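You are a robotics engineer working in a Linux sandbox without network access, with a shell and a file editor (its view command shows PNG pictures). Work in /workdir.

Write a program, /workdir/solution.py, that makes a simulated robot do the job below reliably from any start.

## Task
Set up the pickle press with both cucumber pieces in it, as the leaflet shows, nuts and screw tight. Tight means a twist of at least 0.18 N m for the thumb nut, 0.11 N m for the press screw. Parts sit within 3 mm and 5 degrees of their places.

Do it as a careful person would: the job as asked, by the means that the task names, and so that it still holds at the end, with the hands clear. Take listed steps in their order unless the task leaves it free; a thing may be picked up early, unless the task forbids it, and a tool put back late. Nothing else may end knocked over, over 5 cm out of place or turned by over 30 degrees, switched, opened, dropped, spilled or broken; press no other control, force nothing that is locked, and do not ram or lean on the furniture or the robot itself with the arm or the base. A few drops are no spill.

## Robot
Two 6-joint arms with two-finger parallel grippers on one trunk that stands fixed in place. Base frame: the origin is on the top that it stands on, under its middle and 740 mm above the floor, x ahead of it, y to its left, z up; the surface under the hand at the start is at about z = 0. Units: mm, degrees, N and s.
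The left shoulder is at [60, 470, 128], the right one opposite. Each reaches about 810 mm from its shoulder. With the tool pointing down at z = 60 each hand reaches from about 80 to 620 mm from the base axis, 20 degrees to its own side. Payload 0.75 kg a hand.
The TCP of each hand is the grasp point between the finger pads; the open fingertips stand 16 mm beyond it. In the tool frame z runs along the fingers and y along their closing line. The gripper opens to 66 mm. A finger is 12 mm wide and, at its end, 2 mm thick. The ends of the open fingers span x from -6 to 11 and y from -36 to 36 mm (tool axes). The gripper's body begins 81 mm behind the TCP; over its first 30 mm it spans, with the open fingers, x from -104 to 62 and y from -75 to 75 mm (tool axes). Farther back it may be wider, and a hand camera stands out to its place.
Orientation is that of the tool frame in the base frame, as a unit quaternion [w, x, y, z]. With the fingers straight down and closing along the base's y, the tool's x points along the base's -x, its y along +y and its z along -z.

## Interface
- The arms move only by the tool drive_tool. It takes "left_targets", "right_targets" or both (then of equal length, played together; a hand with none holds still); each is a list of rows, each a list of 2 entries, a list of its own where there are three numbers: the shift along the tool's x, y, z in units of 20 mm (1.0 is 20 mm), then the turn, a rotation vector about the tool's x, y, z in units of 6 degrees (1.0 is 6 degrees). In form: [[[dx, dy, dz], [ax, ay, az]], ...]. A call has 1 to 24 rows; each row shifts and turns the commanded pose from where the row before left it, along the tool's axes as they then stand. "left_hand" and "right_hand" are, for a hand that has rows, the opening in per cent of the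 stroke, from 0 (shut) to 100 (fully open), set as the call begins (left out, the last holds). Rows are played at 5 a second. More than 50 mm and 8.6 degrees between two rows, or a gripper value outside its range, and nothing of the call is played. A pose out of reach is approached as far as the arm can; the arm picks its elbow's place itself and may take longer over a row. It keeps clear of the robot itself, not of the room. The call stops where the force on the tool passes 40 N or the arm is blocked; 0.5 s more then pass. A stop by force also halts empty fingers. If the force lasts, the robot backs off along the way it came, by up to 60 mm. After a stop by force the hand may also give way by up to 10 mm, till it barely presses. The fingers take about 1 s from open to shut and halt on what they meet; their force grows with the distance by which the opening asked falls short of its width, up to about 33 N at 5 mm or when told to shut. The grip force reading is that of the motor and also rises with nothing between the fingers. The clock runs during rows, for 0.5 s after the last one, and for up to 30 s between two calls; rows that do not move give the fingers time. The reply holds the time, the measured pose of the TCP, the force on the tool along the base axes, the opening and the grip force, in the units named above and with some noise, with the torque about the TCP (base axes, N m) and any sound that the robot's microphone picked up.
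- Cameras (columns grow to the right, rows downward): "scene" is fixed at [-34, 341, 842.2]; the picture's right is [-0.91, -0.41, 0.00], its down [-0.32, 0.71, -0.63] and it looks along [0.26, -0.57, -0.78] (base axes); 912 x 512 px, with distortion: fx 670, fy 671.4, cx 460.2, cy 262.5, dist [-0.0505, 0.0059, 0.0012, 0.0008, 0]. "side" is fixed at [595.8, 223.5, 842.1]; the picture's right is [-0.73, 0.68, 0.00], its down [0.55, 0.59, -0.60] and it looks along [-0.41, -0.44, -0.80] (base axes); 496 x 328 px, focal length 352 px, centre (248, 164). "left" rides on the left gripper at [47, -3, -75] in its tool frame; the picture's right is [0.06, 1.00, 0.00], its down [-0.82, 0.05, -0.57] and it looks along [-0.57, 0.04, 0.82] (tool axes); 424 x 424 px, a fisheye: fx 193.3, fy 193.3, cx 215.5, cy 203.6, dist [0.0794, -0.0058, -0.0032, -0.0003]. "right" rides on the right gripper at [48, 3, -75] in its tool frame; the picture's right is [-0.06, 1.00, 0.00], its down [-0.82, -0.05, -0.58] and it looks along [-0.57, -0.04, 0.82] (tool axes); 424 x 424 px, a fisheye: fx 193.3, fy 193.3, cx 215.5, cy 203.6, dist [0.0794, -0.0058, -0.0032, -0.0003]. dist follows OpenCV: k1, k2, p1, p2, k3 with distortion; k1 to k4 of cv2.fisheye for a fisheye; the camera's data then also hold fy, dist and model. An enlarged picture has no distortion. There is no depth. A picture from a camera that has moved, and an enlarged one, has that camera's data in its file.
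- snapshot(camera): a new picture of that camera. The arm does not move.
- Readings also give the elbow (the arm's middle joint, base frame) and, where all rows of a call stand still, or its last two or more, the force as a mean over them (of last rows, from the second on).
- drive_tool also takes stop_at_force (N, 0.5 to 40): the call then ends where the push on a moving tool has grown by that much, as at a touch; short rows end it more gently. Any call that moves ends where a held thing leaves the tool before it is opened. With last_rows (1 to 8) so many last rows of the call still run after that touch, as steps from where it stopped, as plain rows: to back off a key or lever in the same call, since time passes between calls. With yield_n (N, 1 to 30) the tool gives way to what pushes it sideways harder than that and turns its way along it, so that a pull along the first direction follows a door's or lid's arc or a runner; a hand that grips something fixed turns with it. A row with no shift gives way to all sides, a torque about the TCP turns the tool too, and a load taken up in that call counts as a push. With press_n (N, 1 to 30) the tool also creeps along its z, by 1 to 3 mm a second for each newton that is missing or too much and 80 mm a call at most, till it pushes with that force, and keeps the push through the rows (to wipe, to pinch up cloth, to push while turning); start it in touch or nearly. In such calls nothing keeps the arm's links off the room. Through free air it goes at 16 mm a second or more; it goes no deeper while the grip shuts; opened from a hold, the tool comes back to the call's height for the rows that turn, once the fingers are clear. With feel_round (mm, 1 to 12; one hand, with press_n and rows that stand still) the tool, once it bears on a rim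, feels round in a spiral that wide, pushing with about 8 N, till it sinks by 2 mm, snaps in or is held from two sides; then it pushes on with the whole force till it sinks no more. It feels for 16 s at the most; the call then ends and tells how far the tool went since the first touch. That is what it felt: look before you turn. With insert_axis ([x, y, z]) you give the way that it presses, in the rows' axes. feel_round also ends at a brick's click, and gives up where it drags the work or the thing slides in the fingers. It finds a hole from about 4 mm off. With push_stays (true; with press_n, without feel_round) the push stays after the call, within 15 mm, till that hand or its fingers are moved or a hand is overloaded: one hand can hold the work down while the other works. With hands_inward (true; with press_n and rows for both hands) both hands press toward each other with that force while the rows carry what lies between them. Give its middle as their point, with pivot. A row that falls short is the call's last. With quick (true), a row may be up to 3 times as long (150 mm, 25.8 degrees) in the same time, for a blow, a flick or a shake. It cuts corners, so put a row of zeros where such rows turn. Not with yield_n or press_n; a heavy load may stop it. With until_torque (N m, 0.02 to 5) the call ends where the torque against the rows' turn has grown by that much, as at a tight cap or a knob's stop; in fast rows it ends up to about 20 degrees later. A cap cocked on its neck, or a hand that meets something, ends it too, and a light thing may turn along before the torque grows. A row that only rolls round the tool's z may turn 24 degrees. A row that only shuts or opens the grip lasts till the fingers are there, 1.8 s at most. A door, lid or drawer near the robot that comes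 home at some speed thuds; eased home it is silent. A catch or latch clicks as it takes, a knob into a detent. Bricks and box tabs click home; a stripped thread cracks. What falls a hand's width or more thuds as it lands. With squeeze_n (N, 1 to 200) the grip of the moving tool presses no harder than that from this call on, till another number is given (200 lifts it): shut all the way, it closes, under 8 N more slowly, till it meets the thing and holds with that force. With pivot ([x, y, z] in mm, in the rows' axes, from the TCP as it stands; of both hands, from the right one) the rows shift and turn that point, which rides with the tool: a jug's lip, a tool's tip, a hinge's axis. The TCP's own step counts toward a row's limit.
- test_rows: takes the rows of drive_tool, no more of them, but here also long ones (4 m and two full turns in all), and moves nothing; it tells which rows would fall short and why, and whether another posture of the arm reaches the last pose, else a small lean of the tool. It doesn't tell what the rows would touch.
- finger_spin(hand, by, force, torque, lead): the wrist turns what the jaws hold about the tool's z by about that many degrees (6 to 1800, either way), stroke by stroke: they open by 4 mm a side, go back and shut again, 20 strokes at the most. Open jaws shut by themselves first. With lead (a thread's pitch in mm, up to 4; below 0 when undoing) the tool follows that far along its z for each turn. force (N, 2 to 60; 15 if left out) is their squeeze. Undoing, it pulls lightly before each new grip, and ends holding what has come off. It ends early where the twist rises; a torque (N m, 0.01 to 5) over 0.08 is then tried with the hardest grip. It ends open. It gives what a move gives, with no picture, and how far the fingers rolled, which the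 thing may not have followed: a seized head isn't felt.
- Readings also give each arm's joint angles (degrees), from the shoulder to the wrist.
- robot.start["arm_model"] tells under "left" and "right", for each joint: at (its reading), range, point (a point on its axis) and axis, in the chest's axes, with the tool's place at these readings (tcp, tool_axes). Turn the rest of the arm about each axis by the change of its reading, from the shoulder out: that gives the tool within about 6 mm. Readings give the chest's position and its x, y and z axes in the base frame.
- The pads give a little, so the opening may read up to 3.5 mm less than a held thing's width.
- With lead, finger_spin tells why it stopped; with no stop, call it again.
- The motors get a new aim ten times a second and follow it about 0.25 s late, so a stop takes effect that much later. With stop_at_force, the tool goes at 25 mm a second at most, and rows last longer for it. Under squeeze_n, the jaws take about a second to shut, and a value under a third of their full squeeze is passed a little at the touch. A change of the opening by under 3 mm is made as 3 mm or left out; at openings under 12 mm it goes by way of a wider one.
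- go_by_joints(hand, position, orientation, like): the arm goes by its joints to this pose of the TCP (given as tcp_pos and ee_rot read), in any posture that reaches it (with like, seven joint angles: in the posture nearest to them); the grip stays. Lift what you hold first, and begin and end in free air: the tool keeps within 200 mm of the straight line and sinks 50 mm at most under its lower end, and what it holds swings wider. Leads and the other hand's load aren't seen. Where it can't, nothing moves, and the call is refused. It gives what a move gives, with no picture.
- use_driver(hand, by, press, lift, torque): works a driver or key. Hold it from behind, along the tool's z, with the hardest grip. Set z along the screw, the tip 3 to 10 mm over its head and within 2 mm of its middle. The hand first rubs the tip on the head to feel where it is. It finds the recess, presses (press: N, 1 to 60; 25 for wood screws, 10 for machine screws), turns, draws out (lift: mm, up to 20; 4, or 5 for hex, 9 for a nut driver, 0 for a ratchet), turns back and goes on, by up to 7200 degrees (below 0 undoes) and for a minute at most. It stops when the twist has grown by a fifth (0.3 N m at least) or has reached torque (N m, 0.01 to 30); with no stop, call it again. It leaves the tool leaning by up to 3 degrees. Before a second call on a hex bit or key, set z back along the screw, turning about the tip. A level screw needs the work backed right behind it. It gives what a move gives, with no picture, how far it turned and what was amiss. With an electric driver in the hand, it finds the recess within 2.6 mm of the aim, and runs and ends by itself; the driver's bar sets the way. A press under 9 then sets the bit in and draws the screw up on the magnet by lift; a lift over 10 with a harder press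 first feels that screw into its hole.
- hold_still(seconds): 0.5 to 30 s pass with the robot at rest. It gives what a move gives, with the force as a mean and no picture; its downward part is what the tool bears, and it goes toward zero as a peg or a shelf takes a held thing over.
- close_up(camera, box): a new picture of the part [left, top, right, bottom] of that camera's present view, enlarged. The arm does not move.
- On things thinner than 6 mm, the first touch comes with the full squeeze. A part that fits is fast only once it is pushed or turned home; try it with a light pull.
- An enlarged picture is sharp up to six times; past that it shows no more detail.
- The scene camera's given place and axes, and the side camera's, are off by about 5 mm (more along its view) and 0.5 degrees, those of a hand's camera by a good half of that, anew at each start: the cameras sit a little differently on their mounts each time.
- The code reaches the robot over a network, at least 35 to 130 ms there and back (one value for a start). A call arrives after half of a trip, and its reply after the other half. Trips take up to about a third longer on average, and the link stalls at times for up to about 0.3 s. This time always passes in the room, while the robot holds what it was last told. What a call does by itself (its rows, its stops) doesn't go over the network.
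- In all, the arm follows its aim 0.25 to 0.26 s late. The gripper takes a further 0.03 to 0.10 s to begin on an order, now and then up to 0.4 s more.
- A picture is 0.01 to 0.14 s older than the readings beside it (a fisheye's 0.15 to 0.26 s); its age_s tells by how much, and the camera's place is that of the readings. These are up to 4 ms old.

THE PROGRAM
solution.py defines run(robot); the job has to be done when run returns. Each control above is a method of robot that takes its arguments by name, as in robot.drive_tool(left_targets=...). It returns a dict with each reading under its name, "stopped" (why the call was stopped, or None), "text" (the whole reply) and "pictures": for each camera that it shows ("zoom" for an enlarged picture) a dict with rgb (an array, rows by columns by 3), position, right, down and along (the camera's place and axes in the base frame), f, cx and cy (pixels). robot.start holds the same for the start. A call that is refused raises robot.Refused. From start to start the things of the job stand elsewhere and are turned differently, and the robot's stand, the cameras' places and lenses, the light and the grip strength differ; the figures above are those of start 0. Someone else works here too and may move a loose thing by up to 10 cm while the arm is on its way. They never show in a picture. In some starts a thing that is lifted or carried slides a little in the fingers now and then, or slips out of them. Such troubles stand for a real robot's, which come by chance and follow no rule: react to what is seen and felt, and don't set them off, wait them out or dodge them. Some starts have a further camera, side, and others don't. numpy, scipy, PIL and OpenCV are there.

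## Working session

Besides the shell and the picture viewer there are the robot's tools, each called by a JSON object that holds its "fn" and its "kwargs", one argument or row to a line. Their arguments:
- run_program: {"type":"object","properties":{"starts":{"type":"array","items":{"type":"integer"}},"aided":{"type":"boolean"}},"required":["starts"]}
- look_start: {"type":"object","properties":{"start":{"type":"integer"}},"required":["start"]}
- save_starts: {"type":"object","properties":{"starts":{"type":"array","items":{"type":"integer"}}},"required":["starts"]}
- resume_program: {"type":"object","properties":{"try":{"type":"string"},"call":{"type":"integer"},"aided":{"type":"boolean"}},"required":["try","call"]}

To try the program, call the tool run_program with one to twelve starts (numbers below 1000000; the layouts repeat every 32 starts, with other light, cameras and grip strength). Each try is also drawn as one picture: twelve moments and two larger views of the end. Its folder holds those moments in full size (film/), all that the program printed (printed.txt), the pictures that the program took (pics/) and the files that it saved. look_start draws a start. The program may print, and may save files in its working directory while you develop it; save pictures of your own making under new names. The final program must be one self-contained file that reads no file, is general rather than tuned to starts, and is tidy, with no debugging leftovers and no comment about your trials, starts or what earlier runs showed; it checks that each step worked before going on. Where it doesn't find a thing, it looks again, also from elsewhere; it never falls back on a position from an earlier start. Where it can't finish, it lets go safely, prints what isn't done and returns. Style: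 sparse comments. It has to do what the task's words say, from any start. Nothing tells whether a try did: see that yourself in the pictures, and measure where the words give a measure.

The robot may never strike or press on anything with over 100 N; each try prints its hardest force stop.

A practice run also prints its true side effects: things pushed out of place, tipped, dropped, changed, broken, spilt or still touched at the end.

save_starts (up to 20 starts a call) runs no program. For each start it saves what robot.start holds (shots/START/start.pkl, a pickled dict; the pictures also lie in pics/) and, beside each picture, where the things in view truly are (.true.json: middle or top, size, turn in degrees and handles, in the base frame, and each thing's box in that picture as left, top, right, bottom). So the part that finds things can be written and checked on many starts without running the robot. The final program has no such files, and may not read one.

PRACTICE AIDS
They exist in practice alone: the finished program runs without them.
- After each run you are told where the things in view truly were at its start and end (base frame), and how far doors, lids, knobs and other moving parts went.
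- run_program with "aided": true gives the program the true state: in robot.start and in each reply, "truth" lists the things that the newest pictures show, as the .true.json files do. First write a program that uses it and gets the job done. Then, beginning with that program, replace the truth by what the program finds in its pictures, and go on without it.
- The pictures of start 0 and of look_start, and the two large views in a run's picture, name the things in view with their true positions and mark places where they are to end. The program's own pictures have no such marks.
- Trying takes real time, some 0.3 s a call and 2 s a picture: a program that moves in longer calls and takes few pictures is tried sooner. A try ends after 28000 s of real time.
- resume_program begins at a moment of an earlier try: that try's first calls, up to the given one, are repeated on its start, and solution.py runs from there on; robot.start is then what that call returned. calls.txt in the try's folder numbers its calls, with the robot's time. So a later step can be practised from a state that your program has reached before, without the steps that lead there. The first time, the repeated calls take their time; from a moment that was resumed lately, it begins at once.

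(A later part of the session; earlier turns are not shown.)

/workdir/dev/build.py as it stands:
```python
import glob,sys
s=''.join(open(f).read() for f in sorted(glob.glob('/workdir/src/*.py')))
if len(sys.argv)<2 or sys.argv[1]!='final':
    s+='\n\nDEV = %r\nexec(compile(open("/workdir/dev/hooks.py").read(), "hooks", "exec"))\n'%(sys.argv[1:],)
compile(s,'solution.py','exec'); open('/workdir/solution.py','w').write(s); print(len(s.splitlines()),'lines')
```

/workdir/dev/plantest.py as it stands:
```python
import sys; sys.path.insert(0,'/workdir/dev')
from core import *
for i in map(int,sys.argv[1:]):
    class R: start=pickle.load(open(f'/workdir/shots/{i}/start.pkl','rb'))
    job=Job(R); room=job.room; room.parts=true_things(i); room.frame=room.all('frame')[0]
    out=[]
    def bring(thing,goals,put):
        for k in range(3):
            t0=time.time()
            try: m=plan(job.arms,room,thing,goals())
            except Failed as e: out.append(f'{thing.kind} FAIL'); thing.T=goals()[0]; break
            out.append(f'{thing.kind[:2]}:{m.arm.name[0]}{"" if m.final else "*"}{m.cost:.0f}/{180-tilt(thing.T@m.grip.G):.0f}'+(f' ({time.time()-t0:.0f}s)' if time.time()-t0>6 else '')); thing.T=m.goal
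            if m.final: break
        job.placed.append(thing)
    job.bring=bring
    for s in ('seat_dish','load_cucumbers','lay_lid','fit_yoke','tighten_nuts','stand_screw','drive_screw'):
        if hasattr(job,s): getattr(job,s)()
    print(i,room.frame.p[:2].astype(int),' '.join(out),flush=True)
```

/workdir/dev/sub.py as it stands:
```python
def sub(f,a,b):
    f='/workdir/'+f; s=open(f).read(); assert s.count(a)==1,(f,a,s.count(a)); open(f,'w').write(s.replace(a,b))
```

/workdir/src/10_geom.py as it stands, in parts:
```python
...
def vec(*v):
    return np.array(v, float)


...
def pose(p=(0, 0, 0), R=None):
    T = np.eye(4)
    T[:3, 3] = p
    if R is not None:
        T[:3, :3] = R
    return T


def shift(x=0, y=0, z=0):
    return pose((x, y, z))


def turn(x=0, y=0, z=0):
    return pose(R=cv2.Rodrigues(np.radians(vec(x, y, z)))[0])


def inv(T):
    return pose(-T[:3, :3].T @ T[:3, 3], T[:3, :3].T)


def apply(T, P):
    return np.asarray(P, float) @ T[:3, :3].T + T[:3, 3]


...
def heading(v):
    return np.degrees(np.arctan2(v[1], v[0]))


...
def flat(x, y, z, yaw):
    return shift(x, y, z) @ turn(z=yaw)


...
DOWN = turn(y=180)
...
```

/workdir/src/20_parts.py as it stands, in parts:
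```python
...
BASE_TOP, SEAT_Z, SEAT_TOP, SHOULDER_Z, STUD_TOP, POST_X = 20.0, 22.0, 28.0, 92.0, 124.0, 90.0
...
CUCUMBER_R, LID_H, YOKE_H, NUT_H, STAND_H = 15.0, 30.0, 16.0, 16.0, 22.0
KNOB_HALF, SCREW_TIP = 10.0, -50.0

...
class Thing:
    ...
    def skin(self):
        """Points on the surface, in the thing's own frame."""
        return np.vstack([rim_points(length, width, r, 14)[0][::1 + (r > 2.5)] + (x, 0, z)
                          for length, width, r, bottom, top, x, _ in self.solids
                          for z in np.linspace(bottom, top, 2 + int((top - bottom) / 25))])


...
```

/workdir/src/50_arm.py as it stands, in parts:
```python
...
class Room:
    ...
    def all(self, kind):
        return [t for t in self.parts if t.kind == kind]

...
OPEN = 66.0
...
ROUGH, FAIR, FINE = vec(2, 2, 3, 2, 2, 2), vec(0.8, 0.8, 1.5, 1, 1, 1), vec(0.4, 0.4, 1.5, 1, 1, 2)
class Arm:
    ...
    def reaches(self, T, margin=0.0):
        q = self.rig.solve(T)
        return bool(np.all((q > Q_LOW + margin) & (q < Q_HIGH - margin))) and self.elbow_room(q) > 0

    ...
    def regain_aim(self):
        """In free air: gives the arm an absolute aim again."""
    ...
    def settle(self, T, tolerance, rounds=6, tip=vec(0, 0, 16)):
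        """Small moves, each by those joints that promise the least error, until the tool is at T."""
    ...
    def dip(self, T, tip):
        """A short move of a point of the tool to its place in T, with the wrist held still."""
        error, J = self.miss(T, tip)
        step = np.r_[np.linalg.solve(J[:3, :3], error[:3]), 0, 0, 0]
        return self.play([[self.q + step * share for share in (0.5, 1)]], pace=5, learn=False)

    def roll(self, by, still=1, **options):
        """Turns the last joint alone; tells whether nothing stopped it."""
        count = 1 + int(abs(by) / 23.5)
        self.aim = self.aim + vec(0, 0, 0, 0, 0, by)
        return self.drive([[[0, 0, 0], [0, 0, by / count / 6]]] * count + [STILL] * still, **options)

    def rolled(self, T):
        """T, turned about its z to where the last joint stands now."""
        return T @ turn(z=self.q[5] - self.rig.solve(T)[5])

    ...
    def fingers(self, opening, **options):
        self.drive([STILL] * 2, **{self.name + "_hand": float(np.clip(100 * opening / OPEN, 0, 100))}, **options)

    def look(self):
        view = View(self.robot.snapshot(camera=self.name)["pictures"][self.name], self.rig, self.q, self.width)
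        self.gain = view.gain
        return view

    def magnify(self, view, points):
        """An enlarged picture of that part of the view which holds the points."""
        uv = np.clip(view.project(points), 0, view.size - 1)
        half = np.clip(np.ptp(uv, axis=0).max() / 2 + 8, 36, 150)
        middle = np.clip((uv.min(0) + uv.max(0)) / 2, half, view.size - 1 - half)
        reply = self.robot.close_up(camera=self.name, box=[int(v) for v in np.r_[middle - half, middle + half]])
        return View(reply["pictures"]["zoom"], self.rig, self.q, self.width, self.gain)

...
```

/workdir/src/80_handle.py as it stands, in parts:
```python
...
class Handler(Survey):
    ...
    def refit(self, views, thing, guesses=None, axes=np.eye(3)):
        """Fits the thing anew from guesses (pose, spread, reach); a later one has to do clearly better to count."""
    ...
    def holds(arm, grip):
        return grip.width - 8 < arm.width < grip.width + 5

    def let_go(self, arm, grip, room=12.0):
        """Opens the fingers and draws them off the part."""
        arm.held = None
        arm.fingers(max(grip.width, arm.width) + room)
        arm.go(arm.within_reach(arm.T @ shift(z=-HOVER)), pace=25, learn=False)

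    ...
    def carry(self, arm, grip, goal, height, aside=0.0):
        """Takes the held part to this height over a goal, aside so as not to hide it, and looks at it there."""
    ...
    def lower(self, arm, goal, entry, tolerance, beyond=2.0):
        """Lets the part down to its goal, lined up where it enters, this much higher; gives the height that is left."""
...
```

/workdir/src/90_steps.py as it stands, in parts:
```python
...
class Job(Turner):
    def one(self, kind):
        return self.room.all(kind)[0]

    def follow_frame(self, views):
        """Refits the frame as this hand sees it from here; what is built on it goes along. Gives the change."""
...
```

{"fn": "resume_program", "kwargs": {
  "try": "021_start32",
  "call": 259,
  "aided": true
}}

```text
start 32: the program ran to its end; ended at 491 s after 62 calls; force stops 0; side effects: none; picture: runs/022_start32/film.png
truly, at the start (base frame, mm): enamel dish middle [412.0, 57.0, 25.0], turned 92.0 degrees; cucumber piece middle [198.0, -188.0, 15.0], turned -81.0 degrees; cucumber piece middle [219.0, -11.0, 21.0], turned -105.0 degrees; drop lid middle [370.0, -448.0, 15.0], turned 161.0 degrees; yoke bar middle [269.0, -195.0, 8.0], turned -83.0 degrees; thumb nut middle [164.0, -303.0, 8.0], turned -12.0 degrees; thumb nut middle [147.0, -366.0, 8.0], turned 79.0 degrees; press screw middle [388.0, -335.0, 21.0], turned -5.0 degrees; lock knob middle [355.0, 420.0, 159.0], turned -90.0 degrees; filter housing middle [355.0, 420.0, 87.0], turned 90.0 degrees; stained cartridge middle [355.0, 420.0, 70.0], turned 90.0 degrees; leaflet middle [614.0, 450.0, 133.0], turned -90.0 degrees; screw stand middle [300.0, -348.0, 11.0], turned -90.0 degrees; steel tray middle [335.0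, 610.0, 14.0], turned -90.0 degrees; new cartridge middle [335.0, 250.0, 38.0], turned 90.0 degrees; press frame middle [395.0, -170.0, 62.0], turned -90.0 degrees
truly, at the end (base frame, mm): enamel dish middle [392.0, -170.0, 47.0], turned 91.0 degrees; drop lid middle [391.0, -171.0, 71.0], turned -90.0 degrees; yoke bar middle [393.0, -171.0, 100.0], turned -89.0 degrees; thumb nut middle [391.0, -81.0, 116.0], turned -43.0 degrees; thumb nut middle [147.0, -366.0, 8.0], turned 79.0 degrees; press screw middle [388.0, -335.0, 21.0], turned -5.0 degrees; lock knob middle [355.0, 420.0, 159.0], turned -90.0 degrees; filter housing middle [355.0, 420.0, 87.0], turned 90.0 degrees; stained cartridge middle [355.0, 420.0, 70.0], turned 90.0 degrees; screw stand middle [300.0, -348.0, 11.0], turned -90.0 degrees; new cartridge middle [335.0, 250.0, 38.0], turned 90.0 degrees; press frame middle [392.0, -171.0, 62.0], turned -89.0 degrees; steel tray middle [335.0, 610.0, 14.0], turned -90.0 degrees; leaflet middle [614.0, 450.0, 133.0], turned -90.0 degrees; leaflet middle [582.0, -160.0, 133.0], turned -92.0 degrees
```

```bash
cd /workdir && cut -c1-300 runs/022_start32/log.txt | sed 's/  */ /g'
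```

```text
[ 427.1] dip [0.56 1.12 2.22] F [5.1 4.9 0.8]
[ 429.3] refit #264 True nut [390.7 -81.96 106.89] h0.0 t0.0 s0.70/28 TRUE [391.0, -81.0, 116.0] -36.0
[ 432.0] settle [-3.16 0.92 -1.2 ] -> [-0.42 0.13 1.76 -0.47 -0.09 -0.3 ] 2 True
[ 433.4] grip [390.84 -81.8 127.64] q5 -0.5 lag -0.03 w 27.0 M 0.05 31.4
[ 433.4] TRUE [([391.0, -81.0, 116.0], -36.0), ([392.0, -171.0, 62.0], -89.0)]
[ 434.4] more [391.03 -81.82 127.53] q5 0.6 lag 1.45 w 27.0 M 0.27 31.1
[ 435.2] more [391.13 -81.82 127.53] q5 3.5 lag 1.01 w 27.0 M 0.19 31.4
[ 435.2] TRUE [([391.0, -81.0, 116.0], -37.0), ([392.0, -171.0, 62.0], -89.0)]
[ 436.2] more [391.22 -81.73 127.53] q5 6.0 lag 0.98 w 26.9 M 0.13 31.6
[ 437.1] more [391.33 -81.71 127.52] q5 8.5 lag 1.0 w 26.6 M 0.14 31.6
[ 437.1] TRUE [([391.0, -81.0, 116.0], -37.0), ([392.0, -171.0, 62.0], -89.0)]
[ 438.0] more [391.42 -81.73 127.52] q5 11.4 lag 0.58 w 26.5 M 0.08 30.8
[ 438.8] more [391.52 -81.72 127.52] q5 14.0 lag 0.52 w 26.2 M 0.02 31.1
[ 438.8] TRUE [([391.0, -81.0, 116.0], -37.0), ([392.0, -171.0, 62.0], -89.0)]
[ 439.8] more [391.54 -81.62 127.53] q5 16.1 lag 0.88 w 26.0 M 0.11 31.0
[ 440.7] more [391.65 -81.61 127.53] q5 18.2 lag 1.31 w 25.9 M 0.27 31.0
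[ 440.7] TRUE [([391.0, -81.0, 116.0], -37.0), ([392.0, -171.0, 62.0], -89.0)]
[ 441.6] more [391.65 -81.71 127.54] q5 19.9 lag 2.08 w 25.9 M 0.38 31.2
[ 442.5] more [391.54 -81.82 127.54] q5 22.5 lag 1.99 w 25.9 M 0.44 30.9
[ 442.5] TRUE [([391.0, -81.0, 116.0], -40.0), ([392.0, -171.0, 62.0], -89.0)]
[ 443.5] more [391.43 -82.03 127.53] q5 24.9 lag 2.1 w 25.9 M 0.46 30.7
[ 444.3] more [391.44 -82.02 127.54] q5 27.1 lag 2.39 w 26.0 M 0.54 31.0
[ 444.3] TRUE [([391.0, -81.0, 116.0], -43.0), ([392.0, -171.0, 62.0], -89.0)]
[ 447.7] dip [-0.19 0.26 -2.33] F [6.4 7.8 1.4]
[ 449.1] refit #290 True nut [390.82 -81.74 106.63] h-0.0 t0.0 s0.75/30 TRUE [391.0, -81.0, 116.0] -43.0
[ 450.5] settle [-1.19 0.46 -4.77] -> [ 0.52 0.08 -0.58 -1.08 0.29 0.01] 1 True
[ 452.0] grip [390.53 -82.42 129.71] q5 -0.3 lag -0.09 w 26.8 M -0.04 31.1
[ 452.0] TRUE [([391.0, -81.0, 116.0], -43.0), ([392.0, -171.0, 62.0], -89.0)]
[ 453.0] less [390.43 -82.42 129.7 ] q5 -0.9 lag -0.96 w 26.8 M -0.14 31.5
[ 453.8] less [390.43 -82.42 129.7 ] q5 -2.8 lag -0.56 w 26.6 M -0.14 30.7
[ 453.8] TRUE [([391.0, -81.0, 116.0], -43.0), ([392.0, -171.0, 62.0], -89.0)]
[ 454.8] less [390.42 -82.53 129.8 ] q5 -4.5 lag -0.37 w 26.4 M -0.02 30.7
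[ 455.7] less [390.43 -82.62 129.71] q5 -5.9 lag -0.47 w 26.2 M -0.01 31.3
[ 455.7] TRUE [([391.0, -81.0, 116.0], -43.0), ([392.0, -171.0, 62.0], -89.0)]
[ 456.6] less [390.33 -82.72 129.71] q5 -7.5 lag -0.38 w 26.0 M -0.04 31.4
[ 457.5] less [390.32 -82.74 129.8 ] q5 -8.8 lag -0.59 w 25.9 M -0.09 30.7
[ 457.5] TRUE [([391.0, -81.0, 116.0], -43.0), ([392.0, -171.0, 62.0], -89.0)]
[ 458.5] less [390.23 -82.72 129.81] q5 -9.9 lag -0.96 w 25.9 M -0.22 31.2
[ 459.3] less [390.24 -82.72 129.9 ] q5 -11.3 lag -1.03 w 25.8 M -0.25 31.1
[ 459.3] TRUE [([391.0, -81.0, 116.0], -43.0), ([392.0, -171.0, 62.0], -89.0)]
[ 462.7] dip [-0.93 -2.78 -0.96] F [-2.6 -1. 0. ]
[ 464.0] refit #309 True nut [390.53 -81.3 106.24] h-0.0 t0.0 s0.70/28 TRUE [391.0, -81.0, 116.0] -42.0
[ 467.9] settle [-1.4 -2.55 -2.65] -> [-1.25 -1.54 0.11 -0.57 0.16 -0.26] 3 False
[ 469.3] grip [391.35 -80.92 128.73] q5 -0.6 lag 0.03 w 26.8 M 0.02 31.2
[ 469.3] TRUE [([391.0, -81.0, 116.0], -42.0), ([392.0, -171.0, 62.0], -89.0)]
[ 483.0] STOPPED finger_spin the twist at the wrist rose to the torque asked for
[ 483.0] > finger_spin 315 | fingers rolled: 25.0 / strokes: 2 / stopped: the twist at the wrist rose to the torque asked for
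[ 483.0] spin [392.05 -81.42 128.42] q5 26.1 lag -0.02 w 42.0 M -0.04 0.1
[ 483.0] TRUE [([391.0, -81.0, 116.0], -43.0), ([392.0, -171.0, 62.0], -89.0)]
[ 485.7] TRUE [([391.0, -81.0, 116.0], -43.0), ([392.0, -171.0, 62.0], -89.0)]
[ 491.0] wall 152
```

```bash
cd /workdir
cat > src/85_thread.py <<'E'


# ---------------------------------------------------------------- turning threads

SWEEP, ROLL_STIFFNESS = 158.0, 0.19
PAD = vec(0, 0, 11)

# Height of the pads' middle on the part, the fingers' opening, the part's width, its pitch, and the twist to give it.
Thread = namedtuple("Thread", "level opening width pitch twist")
THREADS = {"nut": Thread(11.5, 46, 28, 1.25, 0.33), "screw": Thread(-2, 60, 40, 1.5, 0.22)}


class Turner(Handler):
    """Runs a nut or screw down its thread, stroke by stroke."""

    @staticmethod
    def axle(arm, thing):
        """The hand's pose on the part, as upright as the arm can reach."""
        middle = thing.p + (0, 0, THREADS[thing.kind].level)
        for lean in range(0, 10, 2):
            T = flat(*middle, heading(middle - arm.shoulder)) @ turn(y=-lean) @ DOWN @ pose(-PAD)
            if arm.reaches(shift(z=4) @ T, 1):
                break
        return arm.rolled(T)

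    def regrip(self, arm, thing, roll, squeeze):
        """Opens, rolls the hand back, looks where the part is and takes it again."""
        thread, arm.held = THREADS[thing.kind], None
        arm.fingers(thread.opening)
        arm.regain_aim()
        arm.dip(shift(z=1) @ self.axle(arm, thing), PAD)
        arm.roll(roll - arm.aim[5], still=2)
        self.refit([arm.look()], thing, [(flat(*thing.p, 0), vec(3, 3, 1.5, 0.3, 0.3, 0.1), 5)])
        arm.settle(self.axle(arm, thing), vec(1.7, 1.7, 2, 2, 2, 9), 2, PAD)
        arm.fingers(0, squeeze_n=squeeze)
        return self.holds(arm, thread)

    @staticmethod
    def stroke(arm, thing):
        """One sweep of the wrist, following the thread down; tells whether it went all the way."""
        by = SWEEP - arm.aim[5]
        sink = THREADS[thing.kind].pitch * by / 360
        arm.dip(shift(z=-sink) @ arm.T, PAD)
        thing.T = shift(z=-sink) @ thing.T
        return arm.roll(by, until_torque=0.12)

    @staticmethod
    def tighten(arm, thing):
        """Turns on by small steps until the wrist feels the twist; tells whether it did."""
        wanted, felt = THREADS[thing.kind].twist, 0.0
        slack = arm.aim[5] - arm.q[5]
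        for _ in range(45):
            if not arm.roll(3 if felt < wanted / 2 else 1.5, still=0):
                break
            felt = (arm.twist + ROLL_STIFFNESS * (arm.aim[5] - arm.q[5] - slack)) / 2
            if felt > wanted:
                return True
        return False

    def screw_down(self, arm, thing, strokes):
        """Begins with the part in the fingers, on its thread."""
        arm.held = None
        for _ in range(strokes):
            if not self.stroke(arm, thing) and self.regrip(arm, thing, -60, 200) and self.tighten(arm, thing):
                return True
            if not any(self.regrip(arm, thing, -SWEEP, 12) for _ in range(2)):
                break
        return False
E
cat >> src/90_steps.py <<'E'

    def tighten_nuts(self):
        frame = self.room.frame
        for nut in self.room.all("nut"):
            def goals():
                first = [apply(inv(frame.T), t.p)[0] for t in self.placed if t.kind == "nut"]
                sides = [-np.copysign(1, first[0])] if first else [-1, 1]
                return [frame.T @ flat(POST_X * s, 0, NUT_START, yaw) for s in sides for yaw in range(0, 360, 45)]

            def put(arm, grip, goal):
                wide = self.carry(arm, grip, goal, 30, 20)
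                goal = self.follow_frame([wide, arm.magnify(wide, apply(goal, nut.skin()))]) @ goal
                self.lower(arm, goal, STUD_TOP - NUT_START, FINE)
                nut.T = goal
                tight = self.screw_down(arm, nut, 12)
                self.let_go(arm, grip, 18)
                arm.fingers(OPEN, squeeze_n=200)
                return tight

            self.bring(nut, goals, put)

    def stand_screw(self):
        screw = self.one("screw")

        def put(arm, grip, goal):
            wide = self.carry(arm, grip, goal, 22)
            self.lower(arm, goal, 10, FINE)
            return True

        self.bring(screw, lambda: [self.room.frame.T @ flat(0, 0, SHOULDER_Z + YOKE_H - SCREW_TIP - 10, yaw) for yaw in range(0, 360, 15)], put)
E
python3 - <<'E'
import sys; sys.path.insert(0,'/workdir/dev')
from sub import sub
sub('src/20_parts.py','KNOB_HALF, SCREW_TIP = 10.0, -50.0','KNOB_HALF, SCREW_TIP, NUT_START = 10.0, -50.0, 115.0')
E
(timeout 560 python3 dev/plantest.py $(seq 0 15) > /tmp/p1.txt 2>&1 & timeout 560 python3 dev/plantest.py $(seq 16 31) > /tmp/p2.txt 2>&1; wait); cat /tmp/p1.txt /tmp/p2.txt | sed 's/ di:.* yo:[^n]*/ /'
```

```text
0 [ 395 -170] nu:r3/4 nu:r*26/28 nu:r0/0 sc:r2/28
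1 [295 -70] nu:r*21/16 nu:r0/0 nu:r*20/16 nu:r0/0 sc:r5/16
2 [345 -70] nu:r0/0 nu:r2/4 sc:r2/28
3 [345 -70] nu:r0/0 nu:r*24/28 nu:l0/0 sc:r2/28
4 [395 -70] nu:r0/0 nu:l8/4 sc:r2/28
5 [ 395 -120] nu:r0/0 nu:r0/0 sc:r2/28
6 [ 345 -120] nu:r0/0 nu:r0/0 sc:r*25/28 sc:r2/28
7 [345 -70] nu:r0/0 nu:r2/4 sc:r6/28
8 [345 -70] nu:r0/0 nu:r2/4 sc:r6/16
9 [ 345 -170] nu:r0/0 nu:r*19/16 nu:r0/0 sc:r*18/0 sc:r2/28
10 [345 -70] nu:r0/0 nu:r2/4 screw FAIL
11 [ 395 -170] nu:r2/0 nu:r6/0 sc:r3/28
12 [ 395 -120] nu:r9/4 nu:r3/4 sc:r2/28
13 [345 -70] nu:r0/0 nu:r10/4 sc:r15/16
14 [345 -70] nu:r0/0 nu:l0/0 sc:r2/28
15 [345 -70] nu:r0/0 nu:r*21/16 nu:l0/0 sc:r2/28
16 [ 345 -120] nu:r0/0 nu:r0/0 sc:r2/28
17 [ 345 -120] nu:r0/0 nu:r0/0 sc:r11/28
18 [395 -70] nu:r0/0 nu:r*18/0 nu:l1/0 sc:r1/28
19 [345 -70] nu:r*20/16 nu:r0/0 nu:r2/4 sc:r*36/16 sc:r2/28
20 [395 -70] nu:r2/4 nu:r*17/0 nu:l1/0 sc:r2/28
21 [345 -70] nu:r*19/16 nu:r0/0 nu:r2/4 sc:r2/28
22 [395 -70] nu:r1/0 nu:r*17/0 nu:l1/0 sc:r2/28
23 [ 395 -120] nu:r*25/28 nu:r0/0 nu:r0/0 sc:r10/16
24 [ 395 -120] nu:r0/0 nu:r0/0 sc:r2/28
25 [345 -70] nu:r0/0 nu:r2/4 sc:r2/28
26 [ 395 -120] nu:r0/0 nu:r0/0 sc:r*19/0 sc:r2/28
27 [ 345 -120] nu:r*21/16 nu:r0/0 nu:r0/0 sc:l*16/0 sc:r1/28
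28 [345 -70] nu:r10/0 nu:r2/4 sc:r*17/0 sc:r1/28
29 [ 395 -120] nu:r0/0 nu:r0/0 sc:r2/28
30 [ 395 -120] nu:r0/0 nu:r0/0 sc:r2/28
31 [ 395 -120] nu:r0/0 nu:r0/0 sc:r2/28
```

```bash
cd /workdir && python3 dev/build.py tighten_nuts
```

```text
1554 lines
```

{"fn": "run_program", "kwargs": {
  "starts": [34,37],
  "aided": true
}}

```text
start 34: the program ran to its end; ended at 873 s after 513 calls; force stops 1, the hardest at 46 N; side effects: press mat was pushed out of place; picture: runs/023_start34/film.png
truly, at the start (base frame, mm): enamel dish middle [359.0, 136.0, 25.0], turned -88.0 degrees; cucumber piece middle [26.0, 130.0, 15.0], turned 152.0 degrees; cucumber piece middle [293.0, 252.0, 15.0], turned -162.0 degrees; drop lid middle [425.0, -290.0, 15.0], turned -7.0 degrees; yoke bar middle [222.0, -81.0, 8.0], turned -78.0 degrees; thumb nut middle [103.0, -110.0, 8.0], turned -40.0 degrees; thumb nut middle [233.0, -362.0, 8.0], turned -5.0 degrees; press screw middle [147.0, -254.0, 21.0], turned 162.0 degrees; press frame middle [345.0, -70.0, 62.0], turned -90.0 degrees; screw stand middle [250.0, -248.0, 11.0], turned -90.0 degrees; bamboo board middle [225.0, 145.0, 5.0], turned -90.0 degrees; leaflet middle [549.0, 14.0, 133.0], turned -86.0 degrees; new cartridge middle [285.0, 350.0, 38.0], turned 90.0 degrees; lock knob middle [305.0, 520.0, 159.0], turned -90.0 degrees; sealing collar middle [305.0, 520.0, 116.0], turned -90.0 degrees; filter housing middle [305.0, 520.0, 87.0], turned 90.0 degrees
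truly, at the end (base frame, mm): enamel dish middle [350.0, -73.0, 47.0], turned -95.0 degrees; cucumber piece middle [326.0, -71.0, 41.0], turned -95.0 degrees; cucumber piece middle [371.0, -73.0, 41.0], turned 84.0 degrees; drop lid middle [352.0, -73.0, 71.0], turned 85.0 degrees; yoke bar middle [352.0, -73.0, 100.0], turned -95.0 degrees; thumb nut middle [359.0, 16.0, 116.0], turned -22.0 degrees; thumb nut middle [343.0, -163.0, 116.0], turned -28.0 degrees; press screw middle [147.0, -254.0, 21.0], turned 162.0 degrees; lock knob middle [305.0, 520.0, 159.0], turned -90.0 degrees; filter housing middle [305.0, 520.0, 87.0], turned 90.0 degrees; new cartridge middle [285.0, 350.0, 38.0], turned 90.0 degrees; stained cartridge middle [305.0, 520.0, 70.0], turned 90.0 degrees; screw stand middle [250.0, -248.0, 11.0], turned -90.0 degrees; leaflet middle [564.0, 550.0, 133.0], turned -90.0 degrees; press frame middle [351.0, -73.0, 62.0], turned -95.0 degrees

start 37: the program ran to its end; ended at 655 s after 395 calls; force stops 0; side effects: none; picture: runs/023_start37/film.png
truly, at the start (base frame, mm): enamel dish middle [410.0, 156.0, 25.0], turned 107.0 degrees; cucumber piece middle [94.0, 45.0, 15.0], turned 126.0 degrees; cucumber piece middle [284.0, 94.0, 21.0], turned -75.0 degrees; drop lid middle [410.0, -412.0, 15.0], turned -34.0 degrees; yoke bar middle [243.0, -107.0, 8.0], turned -102.0 degrees; thumb nut middle [168.0, -105.0, 8.0], turned 65.0 degrees; thumb nut middle [80.0, -204.0, 8.0], turned -10.0 degrees; press screw middle [192.0, -330.0, 21.0], turned 123.0 degrees; press frame middle [395.0, -120.0, 62.0], turned -90.0 degrees; bamboo board middle [254.0, 86.0, 5.0], turned -75.0 degrees; screw stand middle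 [300.0, -298.0, 11.0], turned -90.0 degrees; new cartridge middle [335.0, 300.0, 38.0], turned 90.0 degrees; leaflet middle [609.0, -51.0, 133.0], turned -92.0 degrees; lock knob middle [355.0, 470.0, 159.0], turned -90.0 degrees; sealing collar middle [355.0, 470.0, 116.0], turned -90.0 degrees; filter housing middle [355.0, 470.0, 87.0], turned 90.0 degrees
truly, at the end (base frame, mm): enamel dish middle [393.0, -116.0, 47.0], turned 88.0 degrees; cucumber piece middle [414.0, -116.0, 41.0], turned 87.0 degrees; cucumber piece middle [369.0, -125.0, 41.0], turned -91.0 degrees; drop lid middle [394.0, -116.0, 71.0], turned 87.0 degrees; yoke bar middle [392.0, -116.0, 100.0], turned -92.0 degrees; thumb nut middle [390.0, -205.0, 116.0], turned 0.0 degrees; thumb nut middle [396.0, -26.0, 116.0], turned -74.0 degrees; press screw middle [192.0, -330.0, 21.0], turned 123.0 degrees; lock knob middle [355.0, 470.0, 159.0], turned -90.0 degrees; filter housing middle [355.0, 470.0, 87.0], turned 90.0 degrees; stained cartridge middle [355.0, 470.0, 70.0], turned 90.0 degrees; new cartridge middle [335.0, 300.0, 38.0], turned 90.0 degrees; screw stand middle [300.0, -298.0, 11.0], turned -90.0 degrees; leaflet middle [614.0, 500.0, 133.0], turned -90.0 degrees; steel tray middle [335.0, 660.0, 14.0], turned -90.0 degrees; press frame middle [393.0, -115.0, 62.0], turned -92.0 degrees
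```

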